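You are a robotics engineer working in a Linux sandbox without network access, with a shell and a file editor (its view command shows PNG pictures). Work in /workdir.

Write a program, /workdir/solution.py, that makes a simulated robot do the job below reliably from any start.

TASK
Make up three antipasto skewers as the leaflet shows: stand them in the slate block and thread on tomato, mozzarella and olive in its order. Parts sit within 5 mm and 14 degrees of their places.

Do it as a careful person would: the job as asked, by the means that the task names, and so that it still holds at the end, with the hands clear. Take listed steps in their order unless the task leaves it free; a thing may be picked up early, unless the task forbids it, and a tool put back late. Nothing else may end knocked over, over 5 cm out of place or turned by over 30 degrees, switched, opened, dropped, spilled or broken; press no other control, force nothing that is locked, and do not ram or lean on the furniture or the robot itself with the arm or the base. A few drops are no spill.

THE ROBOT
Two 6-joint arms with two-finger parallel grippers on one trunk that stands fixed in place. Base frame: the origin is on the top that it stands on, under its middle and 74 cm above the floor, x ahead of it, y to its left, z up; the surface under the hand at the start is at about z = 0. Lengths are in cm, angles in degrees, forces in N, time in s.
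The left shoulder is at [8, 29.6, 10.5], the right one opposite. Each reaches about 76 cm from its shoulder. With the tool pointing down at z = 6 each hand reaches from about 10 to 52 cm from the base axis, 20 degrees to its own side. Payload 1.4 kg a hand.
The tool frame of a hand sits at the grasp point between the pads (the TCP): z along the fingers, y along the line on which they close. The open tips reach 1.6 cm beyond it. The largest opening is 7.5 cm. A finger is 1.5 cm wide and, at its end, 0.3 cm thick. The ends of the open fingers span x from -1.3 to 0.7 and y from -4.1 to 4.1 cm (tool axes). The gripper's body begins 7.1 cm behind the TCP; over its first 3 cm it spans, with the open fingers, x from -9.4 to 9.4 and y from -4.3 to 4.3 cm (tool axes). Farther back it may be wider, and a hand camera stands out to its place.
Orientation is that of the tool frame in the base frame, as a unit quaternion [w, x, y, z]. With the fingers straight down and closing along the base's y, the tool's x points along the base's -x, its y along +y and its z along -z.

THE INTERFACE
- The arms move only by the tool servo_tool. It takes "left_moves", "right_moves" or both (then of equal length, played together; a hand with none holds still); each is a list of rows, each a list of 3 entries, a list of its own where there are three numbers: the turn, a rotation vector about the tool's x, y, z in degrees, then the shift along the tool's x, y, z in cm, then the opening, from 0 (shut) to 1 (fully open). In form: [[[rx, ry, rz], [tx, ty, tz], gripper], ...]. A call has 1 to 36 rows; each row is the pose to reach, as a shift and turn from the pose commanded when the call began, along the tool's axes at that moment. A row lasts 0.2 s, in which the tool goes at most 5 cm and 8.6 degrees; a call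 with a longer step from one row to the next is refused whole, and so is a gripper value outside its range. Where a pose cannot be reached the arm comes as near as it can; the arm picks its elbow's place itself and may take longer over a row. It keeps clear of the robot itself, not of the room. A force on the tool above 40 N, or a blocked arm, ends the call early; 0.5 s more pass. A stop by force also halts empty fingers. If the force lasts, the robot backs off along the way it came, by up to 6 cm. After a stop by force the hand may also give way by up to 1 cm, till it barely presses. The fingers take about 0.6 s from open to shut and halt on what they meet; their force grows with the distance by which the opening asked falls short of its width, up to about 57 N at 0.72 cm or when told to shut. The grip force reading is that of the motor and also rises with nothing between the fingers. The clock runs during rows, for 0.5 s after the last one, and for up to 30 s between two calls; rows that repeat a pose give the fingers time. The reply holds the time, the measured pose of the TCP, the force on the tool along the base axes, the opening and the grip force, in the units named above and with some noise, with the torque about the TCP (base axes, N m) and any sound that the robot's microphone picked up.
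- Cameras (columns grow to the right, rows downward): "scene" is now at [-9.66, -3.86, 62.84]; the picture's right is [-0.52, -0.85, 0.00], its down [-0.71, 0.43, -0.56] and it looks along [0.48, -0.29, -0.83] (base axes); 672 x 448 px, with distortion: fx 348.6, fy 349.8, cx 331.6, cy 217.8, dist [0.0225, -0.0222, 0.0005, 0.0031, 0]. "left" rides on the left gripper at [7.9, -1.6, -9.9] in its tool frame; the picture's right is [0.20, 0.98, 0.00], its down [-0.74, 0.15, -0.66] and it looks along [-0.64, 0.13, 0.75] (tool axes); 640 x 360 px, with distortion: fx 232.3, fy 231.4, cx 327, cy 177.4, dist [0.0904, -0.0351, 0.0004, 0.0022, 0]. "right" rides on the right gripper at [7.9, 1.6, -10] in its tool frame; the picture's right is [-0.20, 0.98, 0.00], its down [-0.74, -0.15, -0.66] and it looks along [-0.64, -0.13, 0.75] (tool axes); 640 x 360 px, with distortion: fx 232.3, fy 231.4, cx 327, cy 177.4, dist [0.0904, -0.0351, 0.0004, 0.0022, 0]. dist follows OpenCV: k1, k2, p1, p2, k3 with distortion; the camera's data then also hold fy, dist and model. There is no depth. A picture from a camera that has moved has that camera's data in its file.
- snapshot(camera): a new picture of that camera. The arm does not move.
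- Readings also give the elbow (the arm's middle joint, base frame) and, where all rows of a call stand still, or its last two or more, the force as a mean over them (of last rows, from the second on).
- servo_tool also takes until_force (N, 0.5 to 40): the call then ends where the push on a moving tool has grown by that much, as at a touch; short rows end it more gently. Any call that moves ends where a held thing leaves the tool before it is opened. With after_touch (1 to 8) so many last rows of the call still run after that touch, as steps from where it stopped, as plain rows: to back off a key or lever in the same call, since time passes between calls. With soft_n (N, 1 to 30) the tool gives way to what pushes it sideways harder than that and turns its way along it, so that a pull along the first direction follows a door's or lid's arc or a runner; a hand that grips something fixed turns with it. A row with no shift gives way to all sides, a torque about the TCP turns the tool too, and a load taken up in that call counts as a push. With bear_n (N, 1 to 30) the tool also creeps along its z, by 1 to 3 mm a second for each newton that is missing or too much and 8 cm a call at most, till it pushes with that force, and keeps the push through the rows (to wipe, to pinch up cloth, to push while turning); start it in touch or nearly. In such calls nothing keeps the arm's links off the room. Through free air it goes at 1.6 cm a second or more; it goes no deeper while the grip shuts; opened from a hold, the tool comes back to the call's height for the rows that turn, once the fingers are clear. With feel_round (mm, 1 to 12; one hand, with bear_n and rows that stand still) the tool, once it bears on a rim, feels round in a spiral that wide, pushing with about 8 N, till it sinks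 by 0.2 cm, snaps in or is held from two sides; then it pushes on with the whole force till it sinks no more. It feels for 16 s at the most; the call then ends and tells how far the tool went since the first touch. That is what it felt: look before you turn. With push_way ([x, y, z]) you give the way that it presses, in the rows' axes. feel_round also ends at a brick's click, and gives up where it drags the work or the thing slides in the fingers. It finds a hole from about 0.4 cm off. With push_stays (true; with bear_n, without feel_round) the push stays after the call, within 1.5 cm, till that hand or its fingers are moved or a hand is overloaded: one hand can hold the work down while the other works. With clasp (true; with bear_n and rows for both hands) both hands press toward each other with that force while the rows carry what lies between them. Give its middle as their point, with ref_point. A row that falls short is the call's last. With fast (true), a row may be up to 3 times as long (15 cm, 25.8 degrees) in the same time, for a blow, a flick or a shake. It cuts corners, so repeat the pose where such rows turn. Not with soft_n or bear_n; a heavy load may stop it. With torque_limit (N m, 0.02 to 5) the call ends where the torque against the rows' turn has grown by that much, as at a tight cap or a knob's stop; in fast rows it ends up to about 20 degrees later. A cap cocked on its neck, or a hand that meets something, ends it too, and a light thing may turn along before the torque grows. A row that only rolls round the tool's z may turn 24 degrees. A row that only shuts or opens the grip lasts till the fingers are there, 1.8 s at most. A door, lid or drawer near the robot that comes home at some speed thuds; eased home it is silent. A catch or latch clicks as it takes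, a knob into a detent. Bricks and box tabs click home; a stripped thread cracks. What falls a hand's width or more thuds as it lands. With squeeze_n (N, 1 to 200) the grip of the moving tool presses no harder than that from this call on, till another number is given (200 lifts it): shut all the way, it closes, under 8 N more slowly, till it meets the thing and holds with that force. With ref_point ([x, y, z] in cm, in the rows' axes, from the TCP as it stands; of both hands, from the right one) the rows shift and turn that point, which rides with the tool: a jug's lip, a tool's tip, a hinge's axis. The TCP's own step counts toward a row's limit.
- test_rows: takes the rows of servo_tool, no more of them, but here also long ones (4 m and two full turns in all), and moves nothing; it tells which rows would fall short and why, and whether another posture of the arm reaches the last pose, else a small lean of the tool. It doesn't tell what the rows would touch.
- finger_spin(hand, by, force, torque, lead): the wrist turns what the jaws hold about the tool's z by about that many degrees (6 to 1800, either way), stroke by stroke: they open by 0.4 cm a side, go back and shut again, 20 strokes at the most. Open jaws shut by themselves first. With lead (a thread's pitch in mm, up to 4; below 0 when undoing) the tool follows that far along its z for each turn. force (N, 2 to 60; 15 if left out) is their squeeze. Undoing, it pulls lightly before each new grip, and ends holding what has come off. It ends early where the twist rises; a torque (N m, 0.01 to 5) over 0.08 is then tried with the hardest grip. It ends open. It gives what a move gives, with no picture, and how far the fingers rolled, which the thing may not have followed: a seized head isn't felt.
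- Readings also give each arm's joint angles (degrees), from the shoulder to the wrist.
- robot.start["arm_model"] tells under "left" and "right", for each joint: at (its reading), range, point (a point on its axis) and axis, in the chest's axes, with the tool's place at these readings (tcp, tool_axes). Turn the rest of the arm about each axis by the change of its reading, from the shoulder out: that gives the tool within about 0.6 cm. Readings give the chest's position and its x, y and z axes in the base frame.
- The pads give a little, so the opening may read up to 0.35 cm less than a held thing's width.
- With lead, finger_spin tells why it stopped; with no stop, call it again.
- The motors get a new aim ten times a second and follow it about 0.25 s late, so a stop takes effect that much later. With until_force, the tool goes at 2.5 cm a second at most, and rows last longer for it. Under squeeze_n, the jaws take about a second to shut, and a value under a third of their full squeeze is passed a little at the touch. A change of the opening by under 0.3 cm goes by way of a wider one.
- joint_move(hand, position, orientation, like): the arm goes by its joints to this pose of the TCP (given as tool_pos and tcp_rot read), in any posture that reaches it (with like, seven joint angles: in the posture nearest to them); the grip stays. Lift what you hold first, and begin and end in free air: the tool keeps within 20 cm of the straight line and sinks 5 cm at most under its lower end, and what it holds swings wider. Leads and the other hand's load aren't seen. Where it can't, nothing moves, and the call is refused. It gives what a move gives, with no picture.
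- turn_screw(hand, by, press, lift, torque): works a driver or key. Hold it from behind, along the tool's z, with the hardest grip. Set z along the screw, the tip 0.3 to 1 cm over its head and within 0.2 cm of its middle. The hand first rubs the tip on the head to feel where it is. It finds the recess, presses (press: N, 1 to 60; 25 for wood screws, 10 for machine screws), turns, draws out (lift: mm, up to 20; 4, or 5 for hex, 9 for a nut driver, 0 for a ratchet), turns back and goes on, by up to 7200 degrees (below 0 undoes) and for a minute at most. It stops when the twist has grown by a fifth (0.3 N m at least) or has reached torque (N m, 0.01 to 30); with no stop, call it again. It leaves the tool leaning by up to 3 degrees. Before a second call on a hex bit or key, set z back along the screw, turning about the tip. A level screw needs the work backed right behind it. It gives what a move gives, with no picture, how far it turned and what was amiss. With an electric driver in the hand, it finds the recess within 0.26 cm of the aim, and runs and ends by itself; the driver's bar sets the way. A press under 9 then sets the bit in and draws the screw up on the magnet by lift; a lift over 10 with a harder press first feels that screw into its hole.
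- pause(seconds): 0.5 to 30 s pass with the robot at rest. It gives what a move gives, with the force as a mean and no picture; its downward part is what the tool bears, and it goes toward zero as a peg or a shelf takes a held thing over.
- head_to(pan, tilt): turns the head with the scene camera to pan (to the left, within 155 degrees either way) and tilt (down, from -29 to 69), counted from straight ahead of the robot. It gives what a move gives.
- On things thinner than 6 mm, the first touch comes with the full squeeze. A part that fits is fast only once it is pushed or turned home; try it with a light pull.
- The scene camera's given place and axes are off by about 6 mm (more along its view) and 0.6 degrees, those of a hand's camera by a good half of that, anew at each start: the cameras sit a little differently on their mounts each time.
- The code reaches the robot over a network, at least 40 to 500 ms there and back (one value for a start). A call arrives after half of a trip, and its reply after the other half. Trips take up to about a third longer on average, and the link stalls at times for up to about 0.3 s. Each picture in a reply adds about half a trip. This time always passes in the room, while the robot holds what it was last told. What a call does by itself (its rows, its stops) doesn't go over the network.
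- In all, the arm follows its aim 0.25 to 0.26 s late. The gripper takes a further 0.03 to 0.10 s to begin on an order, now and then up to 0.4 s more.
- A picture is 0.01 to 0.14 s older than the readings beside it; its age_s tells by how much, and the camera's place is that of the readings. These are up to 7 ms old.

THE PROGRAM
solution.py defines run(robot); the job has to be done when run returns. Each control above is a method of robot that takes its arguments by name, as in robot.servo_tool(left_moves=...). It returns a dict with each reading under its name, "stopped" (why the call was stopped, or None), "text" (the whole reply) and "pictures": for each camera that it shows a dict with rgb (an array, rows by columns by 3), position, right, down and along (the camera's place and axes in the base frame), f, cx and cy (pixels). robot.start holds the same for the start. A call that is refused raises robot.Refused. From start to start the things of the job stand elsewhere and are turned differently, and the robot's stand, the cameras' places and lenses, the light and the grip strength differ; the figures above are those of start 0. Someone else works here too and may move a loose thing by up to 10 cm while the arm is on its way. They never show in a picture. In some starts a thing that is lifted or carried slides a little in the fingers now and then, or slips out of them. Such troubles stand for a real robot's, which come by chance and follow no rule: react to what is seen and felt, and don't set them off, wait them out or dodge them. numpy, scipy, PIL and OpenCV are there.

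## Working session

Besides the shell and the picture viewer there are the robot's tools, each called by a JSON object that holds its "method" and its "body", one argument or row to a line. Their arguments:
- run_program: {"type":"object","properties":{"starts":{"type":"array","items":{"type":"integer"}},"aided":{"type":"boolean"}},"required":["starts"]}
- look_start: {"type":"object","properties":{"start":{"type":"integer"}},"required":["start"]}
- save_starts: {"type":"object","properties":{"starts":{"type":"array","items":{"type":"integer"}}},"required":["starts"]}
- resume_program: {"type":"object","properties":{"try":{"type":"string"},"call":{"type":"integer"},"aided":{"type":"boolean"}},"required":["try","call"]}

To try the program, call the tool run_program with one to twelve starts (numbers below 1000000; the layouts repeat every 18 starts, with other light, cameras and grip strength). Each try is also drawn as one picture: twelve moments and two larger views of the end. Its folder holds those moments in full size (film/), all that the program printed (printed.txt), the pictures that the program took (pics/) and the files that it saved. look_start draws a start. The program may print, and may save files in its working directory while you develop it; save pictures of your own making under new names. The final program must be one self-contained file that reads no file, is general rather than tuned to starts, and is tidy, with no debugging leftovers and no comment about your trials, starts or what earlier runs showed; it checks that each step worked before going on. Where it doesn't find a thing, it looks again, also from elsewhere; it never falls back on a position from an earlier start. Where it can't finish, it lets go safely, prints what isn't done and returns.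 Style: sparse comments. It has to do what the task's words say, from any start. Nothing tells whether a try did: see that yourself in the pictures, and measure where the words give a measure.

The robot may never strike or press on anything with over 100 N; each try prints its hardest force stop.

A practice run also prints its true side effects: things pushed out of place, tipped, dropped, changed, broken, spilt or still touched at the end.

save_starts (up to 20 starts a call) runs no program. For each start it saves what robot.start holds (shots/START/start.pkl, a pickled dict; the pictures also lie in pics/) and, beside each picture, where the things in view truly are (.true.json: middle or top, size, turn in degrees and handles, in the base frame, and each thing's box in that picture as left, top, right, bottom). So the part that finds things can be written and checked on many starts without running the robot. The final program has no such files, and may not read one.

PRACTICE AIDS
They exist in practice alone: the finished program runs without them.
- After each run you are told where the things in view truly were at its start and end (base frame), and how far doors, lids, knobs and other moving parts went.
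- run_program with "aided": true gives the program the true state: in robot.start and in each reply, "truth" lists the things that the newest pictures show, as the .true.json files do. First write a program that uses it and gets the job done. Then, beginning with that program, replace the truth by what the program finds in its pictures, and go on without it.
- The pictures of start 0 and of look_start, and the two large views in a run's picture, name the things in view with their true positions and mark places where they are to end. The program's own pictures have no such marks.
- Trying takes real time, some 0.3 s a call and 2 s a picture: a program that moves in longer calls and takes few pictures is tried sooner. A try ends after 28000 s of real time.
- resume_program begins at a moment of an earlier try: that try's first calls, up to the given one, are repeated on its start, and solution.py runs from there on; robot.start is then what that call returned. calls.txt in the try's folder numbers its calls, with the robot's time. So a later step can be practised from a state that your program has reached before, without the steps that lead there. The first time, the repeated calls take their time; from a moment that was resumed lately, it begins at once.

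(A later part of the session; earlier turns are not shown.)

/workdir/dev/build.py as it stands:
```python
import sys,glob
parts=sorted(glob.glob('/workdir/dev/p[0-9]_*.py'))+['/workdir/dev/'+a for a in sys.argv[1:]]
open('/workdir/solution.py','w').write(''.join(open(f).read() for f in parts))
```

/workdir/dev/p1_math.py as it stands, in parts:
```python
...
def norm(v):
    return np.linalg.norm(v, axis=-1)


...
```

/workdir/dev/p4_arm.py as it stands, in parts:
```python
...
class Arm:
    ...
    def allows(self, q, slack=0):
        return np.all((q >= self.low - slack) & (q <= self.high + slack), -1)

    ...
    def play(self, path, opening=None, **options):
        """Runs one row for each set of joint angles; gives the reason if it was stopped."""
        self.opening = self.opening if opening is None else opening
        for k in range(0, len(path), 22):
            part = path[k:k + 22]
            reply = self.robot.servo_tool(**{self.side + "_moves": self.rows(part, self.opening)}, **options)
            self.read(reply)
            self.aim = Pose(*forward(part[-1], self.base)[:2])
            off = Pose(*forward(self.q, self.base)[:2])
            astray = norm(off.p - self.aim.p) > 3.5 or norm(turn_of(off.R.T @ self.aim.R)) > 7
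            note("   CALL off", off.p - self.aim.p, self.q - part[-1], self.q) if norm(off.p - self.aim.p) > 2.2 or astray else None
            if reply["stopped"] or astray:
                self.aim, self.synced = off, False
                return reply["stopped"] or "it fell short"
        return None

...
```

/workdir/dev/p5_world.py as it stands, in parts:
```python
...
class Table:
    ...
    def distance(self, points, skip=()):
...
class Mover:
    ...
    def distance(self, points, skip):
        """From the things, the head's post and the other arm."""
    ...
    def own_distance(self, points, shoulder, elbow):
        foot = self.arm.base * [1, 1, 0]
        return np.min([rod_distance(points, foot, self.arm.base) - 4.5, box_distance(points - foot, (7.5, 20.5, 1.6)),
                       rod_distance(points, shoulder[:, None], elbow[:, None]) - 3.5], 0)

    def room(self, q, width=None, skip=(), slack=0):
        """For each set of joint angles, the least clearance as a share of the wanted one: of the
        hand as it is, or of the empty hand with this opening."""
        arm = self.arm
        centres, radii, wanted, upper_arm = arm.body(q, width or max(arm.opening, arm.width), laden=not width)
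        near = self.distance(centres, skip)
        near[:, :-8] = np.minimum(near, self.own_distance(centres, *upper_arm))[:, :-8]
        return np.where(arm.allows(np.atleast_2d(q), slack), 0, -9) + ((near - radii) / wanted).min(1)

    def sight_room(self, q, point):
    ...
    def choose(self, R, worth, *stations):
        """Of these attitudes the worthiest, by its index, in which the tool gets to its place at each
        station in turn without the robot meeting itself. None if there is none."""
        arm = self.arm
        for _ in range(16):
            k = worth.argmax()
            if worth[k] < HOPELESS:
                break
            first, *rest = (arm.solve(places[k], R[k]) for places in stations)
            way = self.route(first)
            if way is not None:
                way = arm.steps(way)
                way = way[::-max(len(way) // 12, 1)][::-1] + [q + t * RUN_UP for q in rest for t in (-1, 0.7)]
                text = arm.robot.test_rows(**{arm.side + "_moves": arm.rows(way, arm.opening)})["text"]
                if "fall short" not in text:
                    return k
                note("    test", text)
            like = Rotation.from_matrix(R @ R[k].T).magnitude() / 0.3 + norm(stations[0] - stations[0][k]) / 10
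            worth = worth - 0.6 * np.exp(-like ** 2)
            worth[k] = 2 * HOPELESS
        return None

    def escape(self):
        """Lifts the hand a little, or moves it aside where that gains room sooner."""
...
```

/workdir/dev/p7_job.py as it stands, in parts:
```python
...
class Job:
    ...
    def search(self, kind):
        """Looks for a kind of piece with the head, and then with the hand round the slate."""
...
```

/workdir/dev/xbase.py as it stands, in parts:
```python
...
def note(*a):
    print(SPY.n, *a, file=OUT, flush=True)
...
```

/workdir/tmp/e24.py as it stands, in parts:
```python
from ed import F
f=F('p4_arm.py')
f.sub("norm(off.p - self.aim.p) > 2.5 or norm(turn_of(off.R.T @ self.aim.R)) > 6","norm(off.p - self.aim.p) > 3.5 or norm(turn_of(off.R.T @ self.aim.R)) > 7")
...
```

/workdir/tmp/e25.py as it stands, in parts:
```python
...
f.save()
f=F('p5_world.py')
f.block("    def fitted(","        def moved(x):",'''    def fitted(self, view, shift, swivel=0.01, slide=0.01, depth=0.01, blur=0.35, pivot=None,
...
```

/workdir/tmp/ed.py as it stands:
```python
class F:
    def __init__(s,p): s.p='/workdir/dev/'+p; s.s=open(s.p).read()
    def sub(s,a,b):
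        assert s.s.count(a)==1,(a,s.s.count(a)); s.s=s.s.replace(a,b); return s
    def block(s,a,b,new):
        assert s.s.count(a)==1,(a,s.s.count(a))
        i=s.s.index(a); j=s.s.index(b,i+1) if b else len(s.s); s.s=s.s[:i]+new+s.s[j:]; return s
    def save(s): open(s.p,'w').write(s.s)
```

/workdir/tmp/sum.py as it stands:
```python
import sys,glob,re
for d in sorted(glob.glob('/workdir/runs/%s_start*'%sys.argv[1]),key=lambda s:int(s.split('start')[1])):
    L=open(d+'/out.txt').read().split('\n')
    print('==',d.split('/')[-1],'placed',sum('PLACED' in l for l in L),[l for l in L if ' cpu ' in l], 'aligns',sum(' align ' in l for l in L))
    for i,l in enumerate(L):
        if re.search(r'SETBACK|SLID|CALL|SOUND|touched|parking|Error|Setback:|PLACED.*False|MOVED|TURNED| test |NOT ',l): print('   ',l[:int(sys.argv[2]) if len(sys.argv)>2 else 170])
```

View /workdir/tmp/a.png

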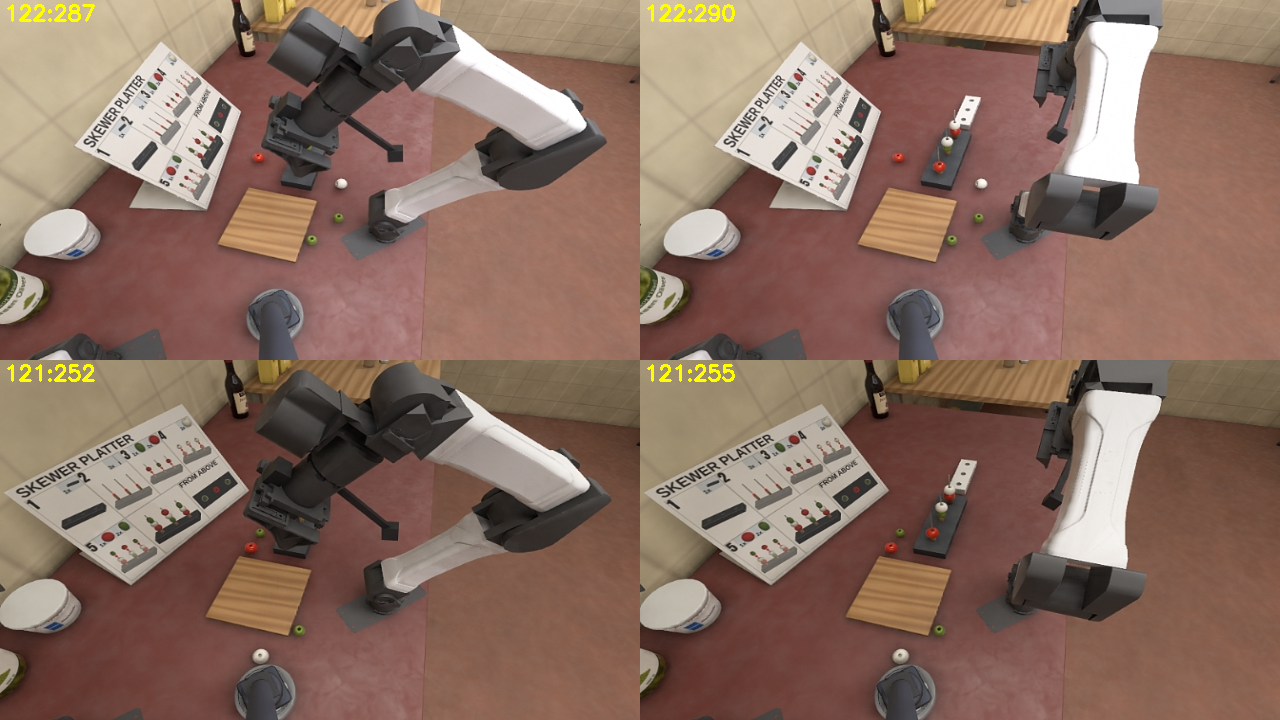

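{"method": "run_program", "body": {
  "starts": [7],
  "aided": true
}}

```text
start 7: the program ran to its end; ended at 8 s after 5 calls; force stops 0; side effects: none; picture: runs/025_start7/film.png
truly, at the start (base frame, cm): buffet skewer middle [14.8, -17.0, 7.3], turned 135.0 degrees; cherry tomato middle [39.5, -26.5, 1.3], turned 52.0 degrees; mozzarella ball middle [20.6, -47.4, 1.3], turned 157.0 degrees; pitted olive middle [31.0, -16.1, 1.4], turned -123.0 degrees; buffet skewer middle [11.0, -13.1, 7.3], turned 135.0 degrees; pitted olive middle [31.7, -21.2, 1.4], turned 120.0 degrees; mozzarella ball middle [51.4, -44.6, 2.5], turned -118.0 degrees; cherry tomato middle [52.3, -57.9, 1.3], turned 155.0 degrees; buffet skewer middle [7.1, -9.2, 7.3], turned 135.0 degrees; cherry tomato middle [42.9, -32.8, 1.3], turned -176.0 degrees; mozzarella ball middle [32.0, -58.6, 1.3], turned 69.0 degrees; pitted olive middle [31.9, -51.9, 1.4], turned 30.0 degrees; leaflet middle [-0.2, -51.1, 13.3], turned 138.0 degrees; mozzarella tub middle [25.7, -87.5, 3.8], turned 126.0 degrees; beech board middle [42.4, -48.1, 0.6], turned 135.0 degrees; slate block middle [27.2, -29.3, 1.4], turned 135.0 degrees
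truly, at the end (base frame, cm): buffet skewer middle [14.8, -17.0, 7.3], turned 135.0 degrees; cherry tomato middle [39.5, -26.5, 1.3], turned 52.0 degrees; pitted olive middle [31.0, -16.1, 1.4], turned -123.0 degrees; buffet skewer middle [11.0, -13.1, 7.3], turned 135.0 degrees; pitted olive middle [31.7, -21.2, 1.4], turned 120.0 degrees; mozzarella ball middle [51.4, -44.6, 2.5], turned -118.0 degrees; cherry tomato middle [52.3, -57.9, 1.3], turned 155.0 degrees; buffet skewer middle [7.1, -9.2, 7.3], turned 135.0 degrees; cherry tomato middle [42.9, -32.8, 1.3], turned -176.0 degrees; mozzarella ball middle [32.0, -58.6, 1.3], turned 69.0 degrees; pitted olive middle [31.9, -51.9, 1.4], turned 30.0 degrees; slate block middle [27.2, -29.3, 1.4], turned 135.0 degrees; beech board middle [42.4, -48.1, 0.6], turned 135.0 degrees; leaflet middle [-0.2, -51.1, 13.3], turned 138.0 degrees
free ["right joints allow a turn about the tool's z of"] None ["right joints allow a turn about the tool's z of: [120.0, -120.0]"] [ 0.09 -0.19  0.04]
near ["right joints allow a turn about the tool's z of"] None ["right joints allow a turn about the tool's z of: [130.0, -130.0]"] [0.11 0.04 0.35]
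nearer ['right hand out of reach, approached as far as the arm can', "right joints allow a turn about the tool's z of"] None ["right hand out of reach, approached as far as the arm can: row 1 (row 1: the arm would meet the robot's body; short by 1.0 cm and 1.0 degrees)", "right joints allow a turn about the tool's z of: [110.0, 0.0]"] [3.81 0.11 5.16]
again ["right joints allow a turn about the tool's z of"] None ["right joints allow a turn about the tool's z of: [130.0, -130.0]"] [4.07 0.07 4.71]
free ['right hand out of reach, approached as far as the arm can', "right joints allow a turn about the tool's z of"] None ['right hand out of reach, approached as far as the arm can: row 5 (row 5: joint 4 at its end (1 is at the shoulder); short by 0.7 cm and 0.0 degrees)', "right joints allow a turn about the tool's z of: [120.0, -120.0]"] [ 3.82 -0.07  3.66]
```

```bash
cd /workdir && cat > tmp/e26.py <<'EOF'
from ed import F
f=F('p4_arm.py')
f.block("            astray = norm(off.p","        return None\n\n    def steps",'''            astray = "out of reach" in reply["text"] or norm(off.p - self.aim.p) > 3.5
            note("   CALL off", off.p - self.aim.p, self.q - part[-1], self.q, [l for l in reply["text"].split("\\n") if "of reach" in l]) if norm(off.p - self.aim.p) > 2.2 or astray else None
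            if reply["stopped"] or astray:
                self.aim, self.synced = off, False
                return reply["stopped"] or "it fell short"
''')
f.save()
f=F('p5_world.py')
f.sub('''        near = self.distance(centres, skip)
        near[:, :-8] = np.minimum(near, self.own_distance(centres, *upper_arm))[:, :-8]
        return np.where(arm.allows(np.atleast_2d(q), slack), 0, -9) + ((near - radii) / wanted).min(1)
''','''        gaps = self.distance(centres, skip) - radii
        gaps[:, :-8] = np.minimum(gaps, (self.own_distance(centres, *upper_arm) - radii) / 2)[:, :-8]
        return np.where(arm.allows(np.atleast_2d(q), slack), 0, -9) + (gaps / wanted).min(1)
''')
f.save()
EOF
PYTHONPATH=$PYTHONPATH:tmp python3 tmp/e26.py; python3 dev/build.py xbase.py; grep -H "SLID skewer\|left the tool\|not in the hand\|SOUND" runs/0[12]*/out.txt | cut -c1-170; echo; grep -H "regard skewer" runs/02*/out.txt | python3 -c "
import sys,re,numpy as np
for l in sys.stdin:
    v=np.array([float(x) for x in re.search(r'moved \[(.*?)\]',l).group(1).split()])
    if np.linalg.norm(v)>.5: print(l[:150].rstrip())
"; ls runs | wc -l;  PYTHONPATH=$PYTHONPATH:tmp python3 tmp/v7.py 4 10 13 14 | cut -c1-150
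```

```text
runs/013_start0/out.txt:    raise Setback("the " + held.kind + " is not in the hand")
runs/013_start0/out.txt:<run_path>.Setback: the olive is not in the hand
runs/015_start2/out.txt:277 SETBACK the mozzarella is not in the hand
runs/019_start7/out.txt:308 SETBACK the mozzarella is not in the hand
runs/021_start115/out.txt:221    CALL servo_tool stopped: stopped in row 7 (right hand): the held thing left the tool; the commanded pose is now the measured one
runs/021_start115/out.txt:221 SETBACK the arm was stopped on its way: stopped in row 7 (right hand): the held thing left the tool; the commanded pose is now the measured 

runs/021_start111/out.txt:79   regard skewer 0.76 32 moved [ 0.29  0.17 -0.38] depth -0.45 at [4.35 0.05 7.54] 0.17
63
4 | olive | [ 13.4 -30.7   1.4] | r 7 | direct -9.0 (0) moving 2.0 (113) | az 179 sl 5 clr 1.7 room 1.6 (0.3s) | az 81 sl 44 clr 1.4 room 2.0 (0.3s) |
4 | olive | [ 19.6 -35.    1.4] | r 14 | direct 1.7 (32) moving 2.6 (829) | az 36 sl 22 clr 3.7 room 2.1 (0.4s) | az 77 sl 42 clr 3.3 room 2.0 (0.4s) 
10 | mozzarella | [  4.6 -12.9   1.3] | r 17 | direct 2.0 (91) moving 3.1 (1786) | az 24 sl 22 clr 3.6 room 2.1 (0.6s) | az 77 sl 42 clr 3.2 room 2.9 
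10 | olive | [ 12.8 -20.7   1.4] | r 12 | direct 1.4 (25) moving 2.9 (1192) | az -47 sl 22 clr 1.5 room 2.0 (0.4s) | az 84 sl 40 clr 3.1 room 2.1 (0.4
10 | tomato | [ 20.7 -20.5   2.5] | r 18 | direct 2.0 (93) moving 3.1 (1867) | az -23 sl 22 clr 3.6 room 2.1 (0.4s) | az 77 sl 42 clr 3.2 room 2.5 (0.
10 | olive | [ 27.4 -33.3   1.4] | r 22 | direct 2.1 (102) moving 3.2 (1819) | az 2 sl 27 clr 3.6 room 2.3 (0.6s) | az 77 sl 42 clr 3.3 room 3.5 (0.6s
13 | tomato | [ 24.3 -25.9   1.3] | r 19 | direct 1.9 (75) moving 2.9 (1453) | az 12 sl 22 clr 3.6 room 2.0 (0.5s) | az 77 sl 42 clr 3.2 room 2.5 (0.5
13 | olive | [  8.3 -10.9   1.4] | r 19 | direct 2.1 (37) moving 3.1 (779) | az -11 sl 22 clr 3.7 room 2.1 (0.5s) | az 77 sl 42 clr 2.3 room 3.2 (0.5s
14 | olive | [ 11.6 -14.1   1.4] | r 17 | direct 2.0 (26) moving 3.1 (555) | az 24 sl 22 clr 3.5 room 2.0 (0.5s) | az 77 sl 42 clr 2.5 room 2.9 (0.5s)
14 | olive | [ 13.9 -22.6   1.4] | r 11 | direct -9.0 (0) moving 2.8 (1113) | az -47 sl 22 clr 2.0 room 1.9 (0.5s) | az 66 sl 48 clr 3.1 room 1.9 (0.5
```

{"method": "run_program", "body": {
  "starts": [126,128,129,130,132,133,136,138,139,140],
  "aided": true
}}

```text
start 126: the program ran to its end; ended at 128 s after 64 calls; force stops 0; side effects: sk skewer0 is still touched; picture: runs/026_start126/film.png
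truly, at the start (base frame, cm): buffet skewer middle [48.8, -39.6, 7.3], turned -45.0 degrees; cherry tomato middle [10.0, -1.1, 1.3], turned -43.0 degrees; mozzarella ball middle [40.8, -20.7, 1.3], turned 137.0 degrees; pitted olive middle [32.0, -12.2, 1.4], turned 120.0 degrees; buffet skewer middle [52.7, -43.5, 7.3], turned -45.0 degrees; pitted olive middle [19.8, -23.2, 1.4], turned 9.0 degrees; mozzarella ball middle [4.8, -14.0, 1.3], turned -89.0 degrees; cherry tomato middle [25.7, -35.1, 1.3], turned 53.0 degrees; buffet skewer middle [56.6, -47.4, 7.3], turned -45.0 degrees; cherry tomato middle [25.4, 5.4, 1.3], turned 105.0 degrees; mozzarella ball middle [33.2, -2.8, 1.3], turned -59.0 degrees; pitted olive middle [9.6, -16.0, 1.4], turned -54.0 degrees; slate block middle [36.4, -27.2, 1.4], turned -45.0 degrees; mozzarella tub middle [38.0, 30.9, 3.8], turned -54.0 degrees; green olives jar middle [27.9, 42.1, 8.0], turned -38.0 degrees; leaflet middle [59.9, -15.3, 13.3], turned -49.0 degrees
truly, at the end (base frame, cm): buffet skewer middle [41.6, -32.4, 7.7], turned -37.0 degrees; cherry tomato middle [10.0, -1.1, 1.3], turned -43.0 degrees; mozzarella ball middle [40.8, -20.7, 1.3], turned 137.0 degrees; pitted olive middle [32.0, -12.2, 1.4], turned 120.0 degrees; buffet skewer middle [52.7, -43.5, 7.3], turned -45.0 degrees; pitted olive middle [19.8, -23.2, 1.4], turned 9.0 degrees; mozzarella ball middle [4.8, -14.0, 1.3], turned -89.0 degrees; cherry tomato middle [25.7, -35.1, 1.3], turned 53.0 degrees; buffet skewer middle [56.6, -47.4, 7.3], turned -45.0 degrees; cherry tomato middle [25.4, 5.4, 1.3], turned 105.0 degrees; mozzarella ball middle [33.2, -2.8, 1.3], turned -59.0 degrees; pitted olive middle [9.6, -16.0, 1.4], turned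 -54.0 degrees; slate block middle [36.4, -27.2, 1.4], turned -45.0 degrees; leaflet middle [59.9, -15.3, 13.3], turned -49.0 degrees; green olives jar middle [27.9, 42.1, 8.0], turned -38.0 degrees; mozzarella tub middle [38.0, 30.9, 3.8], turned -54.0 degrees

start 128: the program ran to its end; ended at 87 s after 58 calls; force stops 0; side effects: sk skewer0 is still touched; picture: runs/026_start128/film.png
truly, at the start (base frame, cm): cherry tomato middle [42.3, -13.9, 1.3], turned 142.0 degrees; mozzarella ball middle [13.2, 3.5, 1.3], turned 167.0 degrees; pitted olive middle [19.1, -11.9, 2.6], turned 40.0 degrees; pitted olive middle [35.9, -10.7, 1.1], turned 156.0 degrees; mozzarella ball middle [10.2, -16.7, 1.3], turned -103.0 degrees; cherry tomato middle [32.2, -1.6, 1.3], turned -136.0 degrees; buffet skewer middle [56.6, -47.4, 7.3], turned -45.0 degrees; cherry tomato middle [29.1, 3.3, 1.3], turned -138.0 degrees; mozzarella ball middle [18.4, -23.1, 1.3], turned -180.0 degrees; pitted olive middle [4.7, -12.4, 1.4], turned -178.0 degrees; mozzarella tub middle [38.0, 30.9, 3.8], turned -54.0 degrees; slate block middle [36.4, -27.2, 1.4], turned -45.0 degrees; green olives jar middle [27.9, 42.1, 8.0], turned -38.0 degrees; beech board middle [21.2, -8.5, 0.6], turned -45.0 degrees; leaflet middle [65.1, -7.5, 13.3], turned -56.0 degrees
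truly, at the end (base frame, cm): buffet skewer middle [41.3, -32.4, 9.4], turned -37.0 degrees; cherry tomato middle [42.3, -13.9, 1.3], turned 142.0 degrees; mozzarella ball middle [13.2, 3.5, 1.3], turned 167.0 degrees; pitted olive middle [19.1, -11.9, 2.6], turned 40.0 degrees; buffet skewer middle [52.7, -43.5, 7.3], turned -45.0 degrees; pitted olive middle [35.9, -10.7, 1.1], turned 156.0 degrees; mozzarella ball middle [10.2, -16.7, 1.3], turned -103.0 degrees; cherry tomato middle [32.2, -1.6, 1.3], turned -136.0 degrees; buffet skewer middle [56.6, -47.4, 7.3], turned -45.0 degrees; cherry tomato middle [29.1, 3.3, 1.3], turned -138.0 degrees; mozzarella ball middle [18.4, -23.1, 1.3], turned -180.0 degrees; pitted olive middle [4.7, -12.4, 1.4], turned -178.0 degrees; slate block middle [36.4, -27.2, 1.4], turned -45.0 degrees; green olives jar middle [27.9, 42.1, 8.0], turned -38.0 degrees; mozzarella tub middle [38.0, 30.9, 3.8], turned -54.0 degrees; beech board middle [21.2, -8.5, 0.6], turned -45.0 degrees

start 129: the program ran to its end; ended at 75 s after 49 calls; force stops 0; side effects: sk skewer0 is still touched; picture: runs/026_start129/film.png
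truly, at the start (base frame, cm): cherry tomato middle [14.6, -19.2, 1.3], turned -92.0 degrees; mozzarella ball middle [46.7, -21.8, 1.3], turned 133.0 degrees; pitted olive middle [17.2, -11.4, 2.6], turned 82.0 degrees; buffet skewer middle [52.7, -43.5, 7.3], turned -45.0 degrees; pitted olive middle [20.7, -15.2, 2.6], turned 149.0 degrees; mozzarella ball middle [41.1, -18.5, 1.3], turned -92.0 degrees; cherry tomato middle [10.3, 0.0, 1.3], turned 34.0 degrees; buffet skewer middle [56.6, -47.4, 7.3], turned -45.0 degrees; cherry tomato middle [28.5, -3.1, 2.5], turned -32.0 degrees; mozzarella ball middle [25.7, -27.4, 1.3], turned -147.0 degrees; pitted olive middle [36.1, -12.8, 1.4], turned -71.0 degrees; slate block middle [36.4, -27.2, 1.4], turned -45.0 degrees; mozzarella tub middle [38.0, 30.9, 3.8], turned -54.0 degrees; green olives jar middle [27.9, 42.1, 8.0], turned -38.0 degrees; leaflet middle [52.3, -1.2, 13.3], turned -39.0 degrees; beech board middle [21.5, -7.9, 0.6], turned -49.0 degrees
truly, at the end (base frame, cm): buffet skewer middle [41.6, -32.5, 7.7], turned -37.0 degrees; cherry tomato middle [14.6, -19.2, 1.3], turned -92.0 degrees; mozzarella ball middle [46.7, -21.8, 1.3], turned 133.0 degrees; pitted olive middle [17.2, -11.4, 2.6], turned 82.0 degrees; buffet skewer middle [52.7, -43.5, 7.3], turned -45.0 degrees; pitted olive middle [20.7, -15.2, 2.6], turned 149.0 degrees; mozzarella ball middle [41.1, -18.5, 1.3], turned -92.0 degrees; cherry tomato middle [10.3, 0.0, 1.3], turned 34.0 degrees; buffet skewer middle [56.6, -47.4, 7.3], turned -45.0 degrees; cherry tomato middle [28.5, -3.1, 2.5], turned -32.0 degrees; mozzarella ball middle [25.7, -27.4, 1.3], turned -147.0 degrees; pitted olive middle [36.1, -12.8, 1.4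], turned -71.0 degrees; slate block middle [36.4, -27.2, 1.4], turned -45.0 degrees; green olives jar middle [27.9, 42.1, 8.0], turned -38.0 degrees; mozzarella tub middle [38.0, 30.9, 3.8], turned -54.0 degrees; leaflet middle [52.3, -1.2, 13.3], turned -39.0 degrees

start 130: the program ran to its end; ended at 108 s after 66 calls; force stops 0; side effects: sk skewer0 is still touched; picture: runs/026_start130/film.png
truly, at the start (base frame, cm): cherry tomato middle [34.6, -18.0, 1.3], turned 1.0 degrees; mozzarella ball middle [42.1, -20.9, 1.3], turned -112.0 degrees; pitted olive middle [14.4, -8.0, 1.4], turned -103.0 degrees; mozzarella ball middle [17.3, 4.2, 2.5], turned -6.0 degrees; cherry tomato middle [23.6, 13.7, 1.3], turned -104.0 degrees; buffet skewer middle [26.5, -53.5, 7.3], turned -90.0 degrees; cherry tomato middle [42.7, 10.8, 1.3], turned -47.0 degrees; mozzarella ball middle [11.5, -0.1, 1.3], turned 53.0 degrees; pitted olive middle [19.6, -35.0, 1.4], turned 102.0 degrees; slate block middle [26.5, -25.0, 1.4], turned -90.0 degrees; leaflet middle [60.5, -21.3, 13.3], turned -78.0 degrees; green olives jar middle [69.5, 30.0, 8.0], turned -83.0 degrees; mozzarella tub middle [68.7, 15.0, 3.8], turned -99.0 degrees; beech board middle [23.2, -0.8, 0.6], turned -78.0 degrees
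truly, at the end (base frame, cm): buffet skewer middle [26.4, -32.4, 7.7], turned -65.0 degrees; cherry tomato middle [34.6, -18.0, 1.3], turned 1.0 degrees; mozzarella ball middle [42.1, -20.9, 1.3], turned -112.0 degrees; pitted olive middle [14.4, -8.0, 1.4], turned -103.0 degrees; buffet skewer middle [26.5, -48.0, 7.3], turned -90.0 degrees; mozzarella ball middle [17.3, 4.2, 2.5], turned -6.0 degrees; cherry tomato middle [23.6, 13.7, 1.3], turned -104.0 degrees; buffet skewer middle [26.5, -53.5, 7.3], turned -90.0 degrees; cherry tomato middle [42.7, 10.8, 1.3], turned -47.0 degrees; mozzarella ball middle [11.5, -0.1, 1.3], turned 53.0 degrees; pitted olive middle [19.6, -35.0, 1.4], turned 102.0 degrees; slate block middle [26.5, -25.0, 1.4], turned -90.0 degrees; beech board middle [23.2, -0.8, 0.6], turned -78.0 degrees; leaflet middle [60.5, -21.3, 13.3], turned -78.0 degrees

start 132: the program ran to its end; ended at 99 s after 59 calls; force stops 0; side effects: sk skewer0 is still touched; picture: runs/026_start132/film.png
truly, at the start (base frame, cm): buffet skewer middle [24.0, 14.8, 7.3], turned -135.0 degrees; cherry tomato middle [52.1, 41.6, 2.5], turned -104.0 degrees; mozzarella ball middle [65.7, 38.3, 1.3], turned -56.0 degrees; pitted olive middle [45.6, 18.7, 1.4], turned -101.0 degrees; buffet skewer middle [20.2, 11.0, 7.3], turned -135.0 degrees; pitted olive middle [33.3, 9.1, 1.4], turned -138.0 degrees; mozzarella ball middle [40.3, 15.6, 1.3], turned 73.0 degrees; cherry tomato middle [52.2, 29.4, 1.3], turned 115.0 degrees; buffet skewer middle [16.3, 7.1, 7.3], turned -135.0 degrees; cherry tomato middle [36.2, 46.1, 1.3], turned 53.0 degrees; mozzarella ball middle [41.6, 21.7, 1.3], turned 60.0 degrees; pitted olive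 middle [40.1, 42.9, 1.4], turned 82.0 degrees; balsamic bottle middle [25.4, -42.4, 11.8], turned -132.0 degrees; leaflet middle [60.6, 5.9, 13.3], turned -130.0 degrees; beech board middle [54.4, 47.2, 0.6], turned -126.0 degrees; slate block middle [36.4, 27.2, 1.4], turned -135.0 degrees
truly, at the end (base frame, cm): buffet skewer middle [31.2, 21.9, 7.7], turned -112.0 degrees; cherry tomato middle [52.1, 41.6, 2.5], turned -104.0 degrees; mozzarella ball middle [65.7, 38.3, 1.3], turned -56.0 degrees; pitted olive middle [45.6, 18.7, 1.4], turned -101.0 degrees; buffet skewer middle [20.2, 11.0, 7.3], turned -135.0 degrees; pitted olive middle [33.3, 9.1, 1.4], turned -138.0 degrees; mozzarella ball middle [40.3, 15.6, 1.3], turned 73.0 degrees; cherry tomato middle [52.2, 29.4, 1.3], turned 115.0 degrees; buffet skewer middle [16.3, 7.1, 7.3], turned -135.0 degrees; cherry tomato middle [36.2, 46.1, 1.3], turned 53.0 degrees; mozzarella ball middle [41.6, 21.7, 1.3], turned 60.0 degrees; pitted olive middle [40.1, 42.9, 1.4], turned 82.0 degrees; slate block middle [36.4, 27.2, 1.4], turned -135.0 degrees; balsamic bottle middle [25.4, -42.4, 11.8], turned -132.0 degrees; leaflet middle [60.6, 5.9, 13.3], turned -130.0 degrees; beech board middle [54.4, 47.2, 0.6], turned -126.0 degrees

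start 133: the program ran to its end; ended at 135 s after 81 calls; force stops 0; side effects: sk skewer2 is still touched; picture: runs/026_start133/film.png
truly, at the start (base frame, cm): buffet skewer middle [14.8, -17.0, 7.3], turned 135.0 degrees; cherry tomato middle [39.5, -26.5, 1.3], turned 52.0 degrees; mozzarella ball middle [20.6, -47.4, 1.3], turned 157.0 degrees; pitted olive middle [31.0, -16.1, 1.4], turned -123.0 degrees; buffet skewer middle [11.0, -13.1, 7.3], turned 135.0 degrees; pitted olive middle [31.7, -21.2, 1.4], turned 120.0 degrees; mozzarella ball middle [51.4, -44.6, 2.5], turned -118.0 degrees; cherry tomato middle [52.3, -57.9, 1.3], turned 155.0 degrees; buffet skewer middle [7.1, -9.2, 7.3], turned 135.0 degrees; cherry tomato middle [42.9, -32.8, 1.3], turned -176.0 degrees; mozzarella ball middle [32.0, -58.6, 1.3], turned 69.0 degrees; pitted olive middle [31.9, -51.9, 1.4], turned 30.0 degrees; leaflet middle [-0.2, -51.1, 13.3], turned 138.0 degrees; mozzarella tub middle [25.7, -87.5, 3.8], turned 126.0 degrees; beech board middle [42.4, -48.1, 0.6], turned 135.0 degrees; slate block middle [27.2, -29.3, 1.4], turned 135.0 degrees
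truly, at the end (base frame, cm): buffet skewer middle [14.8, -17.0, 7.3], turned 135.0 degrees; cherry tomato middle [39.5, -26.5, 1.3], turned 52.0 degrees; mozzarella ball middle [20.6, -47.4, 1.3], turned 157.0 degrees; pitted olive middle [31.0, -16.1, 1.4], turned -123.0 degrees; buffet skewer middle [11.0, -13.1, 7.3], turned 135.0 degrees; pitted olive middle [31.7, -21.2, 1.4], turned 120.0 degrees; cherry tomato middle [52.3, -57.9, 1.3], turned 155.0 degrees; buffet skewer middle [32.9, -34.3, 9.4], turned 40.0 degrees; cherry tomato middle [42.9, -32.8, 1.3], turned -176.0 degrees; mozzarella ball middle [32.0, -58.6, 1.3], turned 69.0 degrees; pitted olive middle [31.9, -51.9, 1.4], turned 30.0 degrees; slate block middle [27.2, -29.3, 1.4], turned 135.0 degrees; beech board middle [42.4, -48.1, 0.6], turned 135.0 degrees; leaflet middle [-0.2, -51.1, 13.3], turned 138.0 degrees

start 136: the program ran to its end; ended at 84 s after 53 calls; force stops 0; side effects: sk skewer1 is still touched; picture: runs/026_start136/film.png
truly, at the start (base frame, cm): cherry tomato middle [38.0, -14.3, 1.3], turned -101.0 degrees; mozzarella ball middle [4.6, -12.9, 1.3], turned -35.0 degrees; pitted olive middle [12.8, -20.7, 1.4], turned 179.0 degrees; buffet skewer middle [52.7, -43.5, 7.3], turned -45.0 degrees; pitted olive middle [31.3, -0.9, 1.4], turned -65.0 degrees; mozzarella ball middle [10.7, 0.1, 1.3], turned 22.0 degrees; cherry tomato middle [37.0, -5.2, 1.3], turned 99.0 degrees; cherry tomato middle [20.7, -20.5, 2.5], turned 24.0 degrees; mozzarella ball middle [29.5, -10.1, 2.5], turned 121.0 degrees; pitted olive middle [27.4, -33.3, 1.4], turned 67.0 degrees; mozzarella tub middle [38.0, 30.9, 3.8], turned -54.0 degrees; slate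 block middle [36.4, -27.2, 1.4], turned -45.0 degrees; green olives jar middle [27.9, 42.1, 8.0], turned -38.0 degrees; beech board middle [21.1, -10.3, 0.6], turned -49.0 degrees; leaflet middle [55.4, 2.2, 13.3], turned -36.0 degrees
truly, at the end (base frame, cm): buffet skewer middle [48.8, -39.6, 7.3], turned -45.0 degrees; cherry tomato middle [38.0, -14.3, 1.3], turned -101.0 degrees; mozzarella ball middle [4.6, -12.9, 1.3], turned -35.0 degrees; pitted olive middle [12.8, -20.7, 1.4], turned 179.0 degrees; buffet skewer middle [41.6, -32.5, 7.7], turned -33.0 degrees; pitted olive middle [31.3, -0.9, 1.4], turned -65.0 degrees; mozzarella ball middle [10.7, 0.1, 1.3], turned 22.0 degrees; cherry tomato middle [37.0, -5.2, 1.3], turned 99.0 degrees; buffet skewer middle [56.6, -47.4, 7.3], turned -45.0 degrees; cherry tomato middle [20.7, -20.5, 2.5], turned 24.0 degrees; mozzarella ball middle [29.5, -10.1, 2.5], turned 121.0 degrees; pitted olive middle [27.4, -33.3, 1.4], turned 67.0 degrees; slate block middle [36.4, -27.2, 1.4], turned -45.0 degrees; green olives jar middle [27.9, 42.1, 8.0], turned -38.0 degrees; mozzarella tub middle [38.0, 30.9, 3.8], turned -54.0 degrees; beech board middle [21.1, -10.3, 0.6], turned -49.0 degrees

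start 138: the program ran to its end; ended at 105 s after 66 calls; force stops 0; side effects: sk skewer0 is still touched; picture: runs/026_start138/film.png
truly, at the start (base frame, cm): cherry tomato middle [41.1, -7.0, 1.3], turned 27.0 degrees; mozzarella ball middle [26.7, -30.5, 1.3], turned -131.0 degrees; pitted olive middle [34.7, -4.3, 1.4], turned -1.0 degrees; buffet skewer middle [52.7, -43.5, 7.3], turned -45.0 degrees; pitted olive middle [16.4, 2.3, 1.4], turned 177.0 degrees; mozzarella ball middle [10.3, -0.8, 1.3], turned -110.0 degrees; cherry tomato middle [18.8, -26.6, 1.3], turned -130.0 degrees; buffet skewer middle [56.6, -47.4, 7.3], turned -45.0 degrees; cherry tomato middle [9.6, -11.8, 1.4], turned 87.0 degrees; mozzarella ball middle [31.7, 1.4, 1.3], turned -136.0 degrees; pitted olive middle [49.6, -35.2, 1.4], turned -84.0 degrees; slate block middle [36.4, -27.2, 1.4], turned -45.0 degrees; mozzarella tub middle [38.0, 30.9, 3.8], turned -54.0 degrees; green olives jar middle [27.9, 42.1, 8.0], turned -38.0 degrees; beech board middle [21.2, -8.5, 0.6], turned -45.0 degrees; leaflet middle [65.8, -9.1, 13.3], turned -48.0 degrees
truly, at the end (base frame, cm): buffet skewer middle [41.6, -32.5, 7.7], turned -36.0 degrees; cherry tomato middle [41.1, -7.0, 1.3], turned 27.0 degrees; mozzarella ball middle [26.7, -30.5, 1.3], turned -131.0 degrees; pitted olive middle [34.7, -4.3, 1.4], turned -1.0 degrees; buffet skewer middle [52.7, -43.5, 7.3], turned -45.0 degrees; pitted olive middle [16.4, 2.3, 1.4], turned 177.0 degrees; mozzarella ball middle [10.3, -0.8, 1.3], turned -110.0 degrees; cherry tomato middle [18.8, -26.6, 1.3], turned -130.0 degrees; buffet skewer middle [56.6, -47.4, 7.3], turned -45.0 degrees; cherry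 tomato middle [9.6, -11.8, 1.4], turned 87.0 degrees; mozzarella ball middle [31.7, 1.4, 1.3], turned -136.0 degrees; pitted olive middle [49.6, -35.2, 1.4], turned -84.0 degrees; slate block middle [36.4, -27.2, 1.4], turned -45.0 degrees; green olives jar middle [27.9, 42.1, 8.0], turned -38.0 degrees; mozzarella tub middle [38.0, 30.9, 3.8], turned -54.0 degrees; beech board middle [21.2, -8.5, 0.6], turned -45.0 degrees

start 139: the program ran to its end; ended at 102 s after 55 calls; force stops 0; side effects: sk skewer0 is still touched; picture: runs/026_start139/film.png
truly, at the start (base frame, cm): cherry tomato middle [24.3, -25.9, 1.3], turned -159.0 degrees; mozzarella ball middle [14.3, 2.1, 1.3], turned 160.0 degrees; pitted olive middle [38.5, -16.1, 1.4], turned -56.0 degrees; buffet skewer middle [52.7, -43.5, 7.3], turned -45.0 degrees; pitted olive middle [37.7, -42.2, 1.4], turned 86.0 degrees; mozzarella ball middle [7.2, -2.0, 1.3], turned -65.0 degrees; cherry tomato middle [34.8, -12.0, 1.3], turned 12.0 degrees; buffet skewer middle [56.6, -47.4, 7.3], turned -45.0 degrees; cherry tomato middle [32.5, 0.8, 1.3], turned 116.0 degrees; mozzarella ball middle [32.7, -33.2, 1.3], turned -130.0 degrees; pitted olive middle [8.3, -10.9, 1.4], turned 147.0 degrees; slate block middle [36.4, -27.2, 1.4], turned -45.0 degrees; mozzarella tub middle [38.0, 30.9, 3.8], turned -54.0 degrees; green olives jar middle [27.9, 42.1, 8.0], turned -38.0 degrees; leaflet middle [56.5, 1.8, 13.3], turned -62.0 degrees; beech board middle [21.2, -8.5, 0.6], turned -45.0 degrees
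truly, at the end (base frame, cm): buffet skewer middle [41.6, -32.4, 7.7], turned -36.0 degrees; cherry tomato middle [24.3, -25.9, 1.3], turned -159.0 degrees; mozzarella ball middle [14.3, 2.1, 1.3], turned 160.0 degrees; pitted olive middle [38.5, -16.1, 1.4], turned -56.0 degrees; buffet skewer middle [52.7, -43.5, 7.3], turned -45.0 degrees; pitted olive middle [37.7, -42.2, 1.4], turned 86.0 degrees; mozzarella ball middle [7.2, -2.0, 1.3], turned -65.0 degrees; cherry tomato middle [34.8, -12.0, 1.3], turned 12.0 degrees; buffet skewer middle [56.6, -47.4, 7.3], turned -45.0 degrees; cherry tomato middle [32.5, 0.8, 1.3], turned 116.0 degrees; mozzarella ball middle [32.7, -33.2, 1.3], turned -130.0 degrees; pitted olive middle [8.3, -10.9, 1.4], turned 147.0 degrees; slate block middle [36.4, -27.2, 1.4], turned -45.0 degrees; green olives jar middle [27.9, 42.1, 8.0], turned -38.0 degrees; mozzarella tub middle [38.0, 30.9, 3.8], turned -54.0 degrees; beech board middle [21.2, -8.5, 0.6], turned -45.0 degrees

start 140: the program ran to its end; ended at 96 s after 58 calls; force stops 0; side effects: sk skewer1 is still touched; picture: runs/026_start140/film.png
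truly, at the start (base frame, cm): cherry tomato middle [43.1, -15.3, 1.3], turned 167.0 degrees; mozzarella ball middle [24.8, -17.5, 2.5], turned -101.0 degrees; pitted olive middle [11.6, -14.1, 1.4], turned 73.0 degrees; buffet skewer middle [52.7, -43.5, 7.3], turned -45.0 degrees; pitted olive middle [13.9, -22.6, 1.4], turned 52.0 degrees; mozzarella ball middle [35.6, -37.5, 1.3], turned 34.0 degrees; cherry tomato middle [34.3, -5.9, 1.3], turned 135.0 degrees; buffet skewer middle [56.6, -47.4, 7.3], turned -45.0 degrees; cherry tomato middle [18.2, -3.9, 2.5], turned -74.0 degrees; mozzarella ball middle [25.1, -8.8, 2.5], turned 82.0 degrees; pitted olive middle [46.3, -25.1, 1.4], turned 47.0 degrees; slate block middle [36.4, -27.2, 1.4], turned -45.0 degrees; mozzarella tub middle [38.0, 30.9, 3.8], turned -54.0 degrees; green olives jar middle [27.9, 42.1, 8.0], turned -38.0 degrees; leaflet middle [55.2, -0.4, 13.3], turned -33.0 degrees; beech board middle [21.2, -8.5, 0.6], turned -45.0 degrees
truly, at the end (base frame, cm): buffet skewer middle [48.8, -39.6, 7.3], turned -45.0 degrees; cherry tomato middle [43.1, -15.3, 1.3], turned 167.0 degrees; mozzarella ball middle [24.8, -17.5, 2.5], turned -101.0 degrees; pitted olive middle [11.6, -14.1, 1.4], turned 73.0 degrees; buffet skewer middle [41.6, -32.5, 7.7], turned -33.0 degrees; pitted olive middle [13.9, -22.6, 1.4], turned 52.0 degrees; mozzarella ball middle [35.6, -37.5, 1.3], turned 34.0 degrees; cherry tomato middle [34.3, -5.9, 1.3], turned 135.0 degrees; buffet skewer middle [56.6, -47.4, 7.3], turned -45.0 degrees; cherry tomato middle [18.2, -3.9, 2.5], turned -74.0 degrees; mozzarella ball middle [25.1, -8.8, 2.5], turned 82.0 degrees; pitted olive middle [46.3, -25.1, 1.4], turned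 47.0 degrees; slate block middle [36.4, -27.2, 1.4], turned -45.0 degrees; green olives jar middle [27.9, 42.1, 8.0], turned -38.0 degrees; mozzarella tub middle [38.0, 30.9, 3.8], turned -54.0 degrees; beech board middle [21.2, -8.5, 0.6], turned -45.0 degrees
```

```bash
cd /workdir && python3 tmp/sum.py 026 150 | grep -v " test "
```

```text
== 026_start126 placed 0 ['64 cpu 24.875289477 pictures 20'] aligns 1
    37 SETBACK something is in the way of the skewer
    IndexError: boolean index did not match indexed array along axis 0; size of axis is 33 but size of corresponding boolean axis is 42
== 026_start128 placed 0 ['58 cpu 17.374427124 pictures 18'] aligns 2
    57    CALL off [-0.23 -0.03  2.44] [-0.29 -1.06 -4.3   5.12  0.58 -0.47] [-3.11  8.75 96.04 55.68 -0.82 -3.6 ] []
    IndexError: boolean index did not match indexed array along axis 0; size of axis is 33 but size of corresponding boolean axis is 42
== 026_start129 placed 0 ['49 cpu 16.276948992999998 pictures 17'] aligns 1
    IndexError: boolean index did not match indexed array along axis 0; size of axis is 33 but size of corresponding boolean axis is 42
== 026_start130 placed 0 ['66 cpu 18.103568862 pictures 21'] aligns 5
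    IndexError: boolean index did not match indexed array along axis 0; size of axis is 33 but size of corresponding boolean axis is 42
== 026_start132 placed 0 ['59 cpu 18.15687617 pictures 19'] aligns 3
    IndexError: boolean index did not match indexed array along axis 0; size of axis is 33 but size of corresponding boolean axis is 42
== 026_start133 placed 0 ['81 cpu 39.647343709000005 pictures 22'] aligns 2
    55 SETBACK the slate is no longer where it was
    60 SETBACK the slate is no longer where it was
    66 SETBACK the slate is no longer where it was
    71 SETBACK the slate is no longer where it was
    IndexError: boolean index did not match indexed array along axis 0; size of axis is 33 but size of corresponding boolean axis is 42
== 026_start136 placed 0 ['53 cpu 17.058366336 pictures 17'] aligns 1
    IndexError: boolean index did not match indexed array along axis 0; size of axis is 33 but size of corresponding boolean axis is 42
== 026_start138 placed 0 ['66 cpu 19.868131091000002 pictures 20'] aligns 4
    IndexError: boolean index did not match indexed array along axis 0; size of axis is 42 but size of corresponding boolean axis is 33
== 026_start139 placed 0 ['55 cpu 17.932239943 pictures 18'] aligns 2
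    IndexError: boolean index did not match indexed array along axis 0; size of axis is 33 but size of corresponding boolean axis is 42
== 026_start140 placed 0 ['58 cpu 17.542116139999997 pictures 18'] aligns 2
    IndexError: boolean index did not match indexed array along axis 0; size of axis is 33 but size of corresponding boolean axis is 42
```

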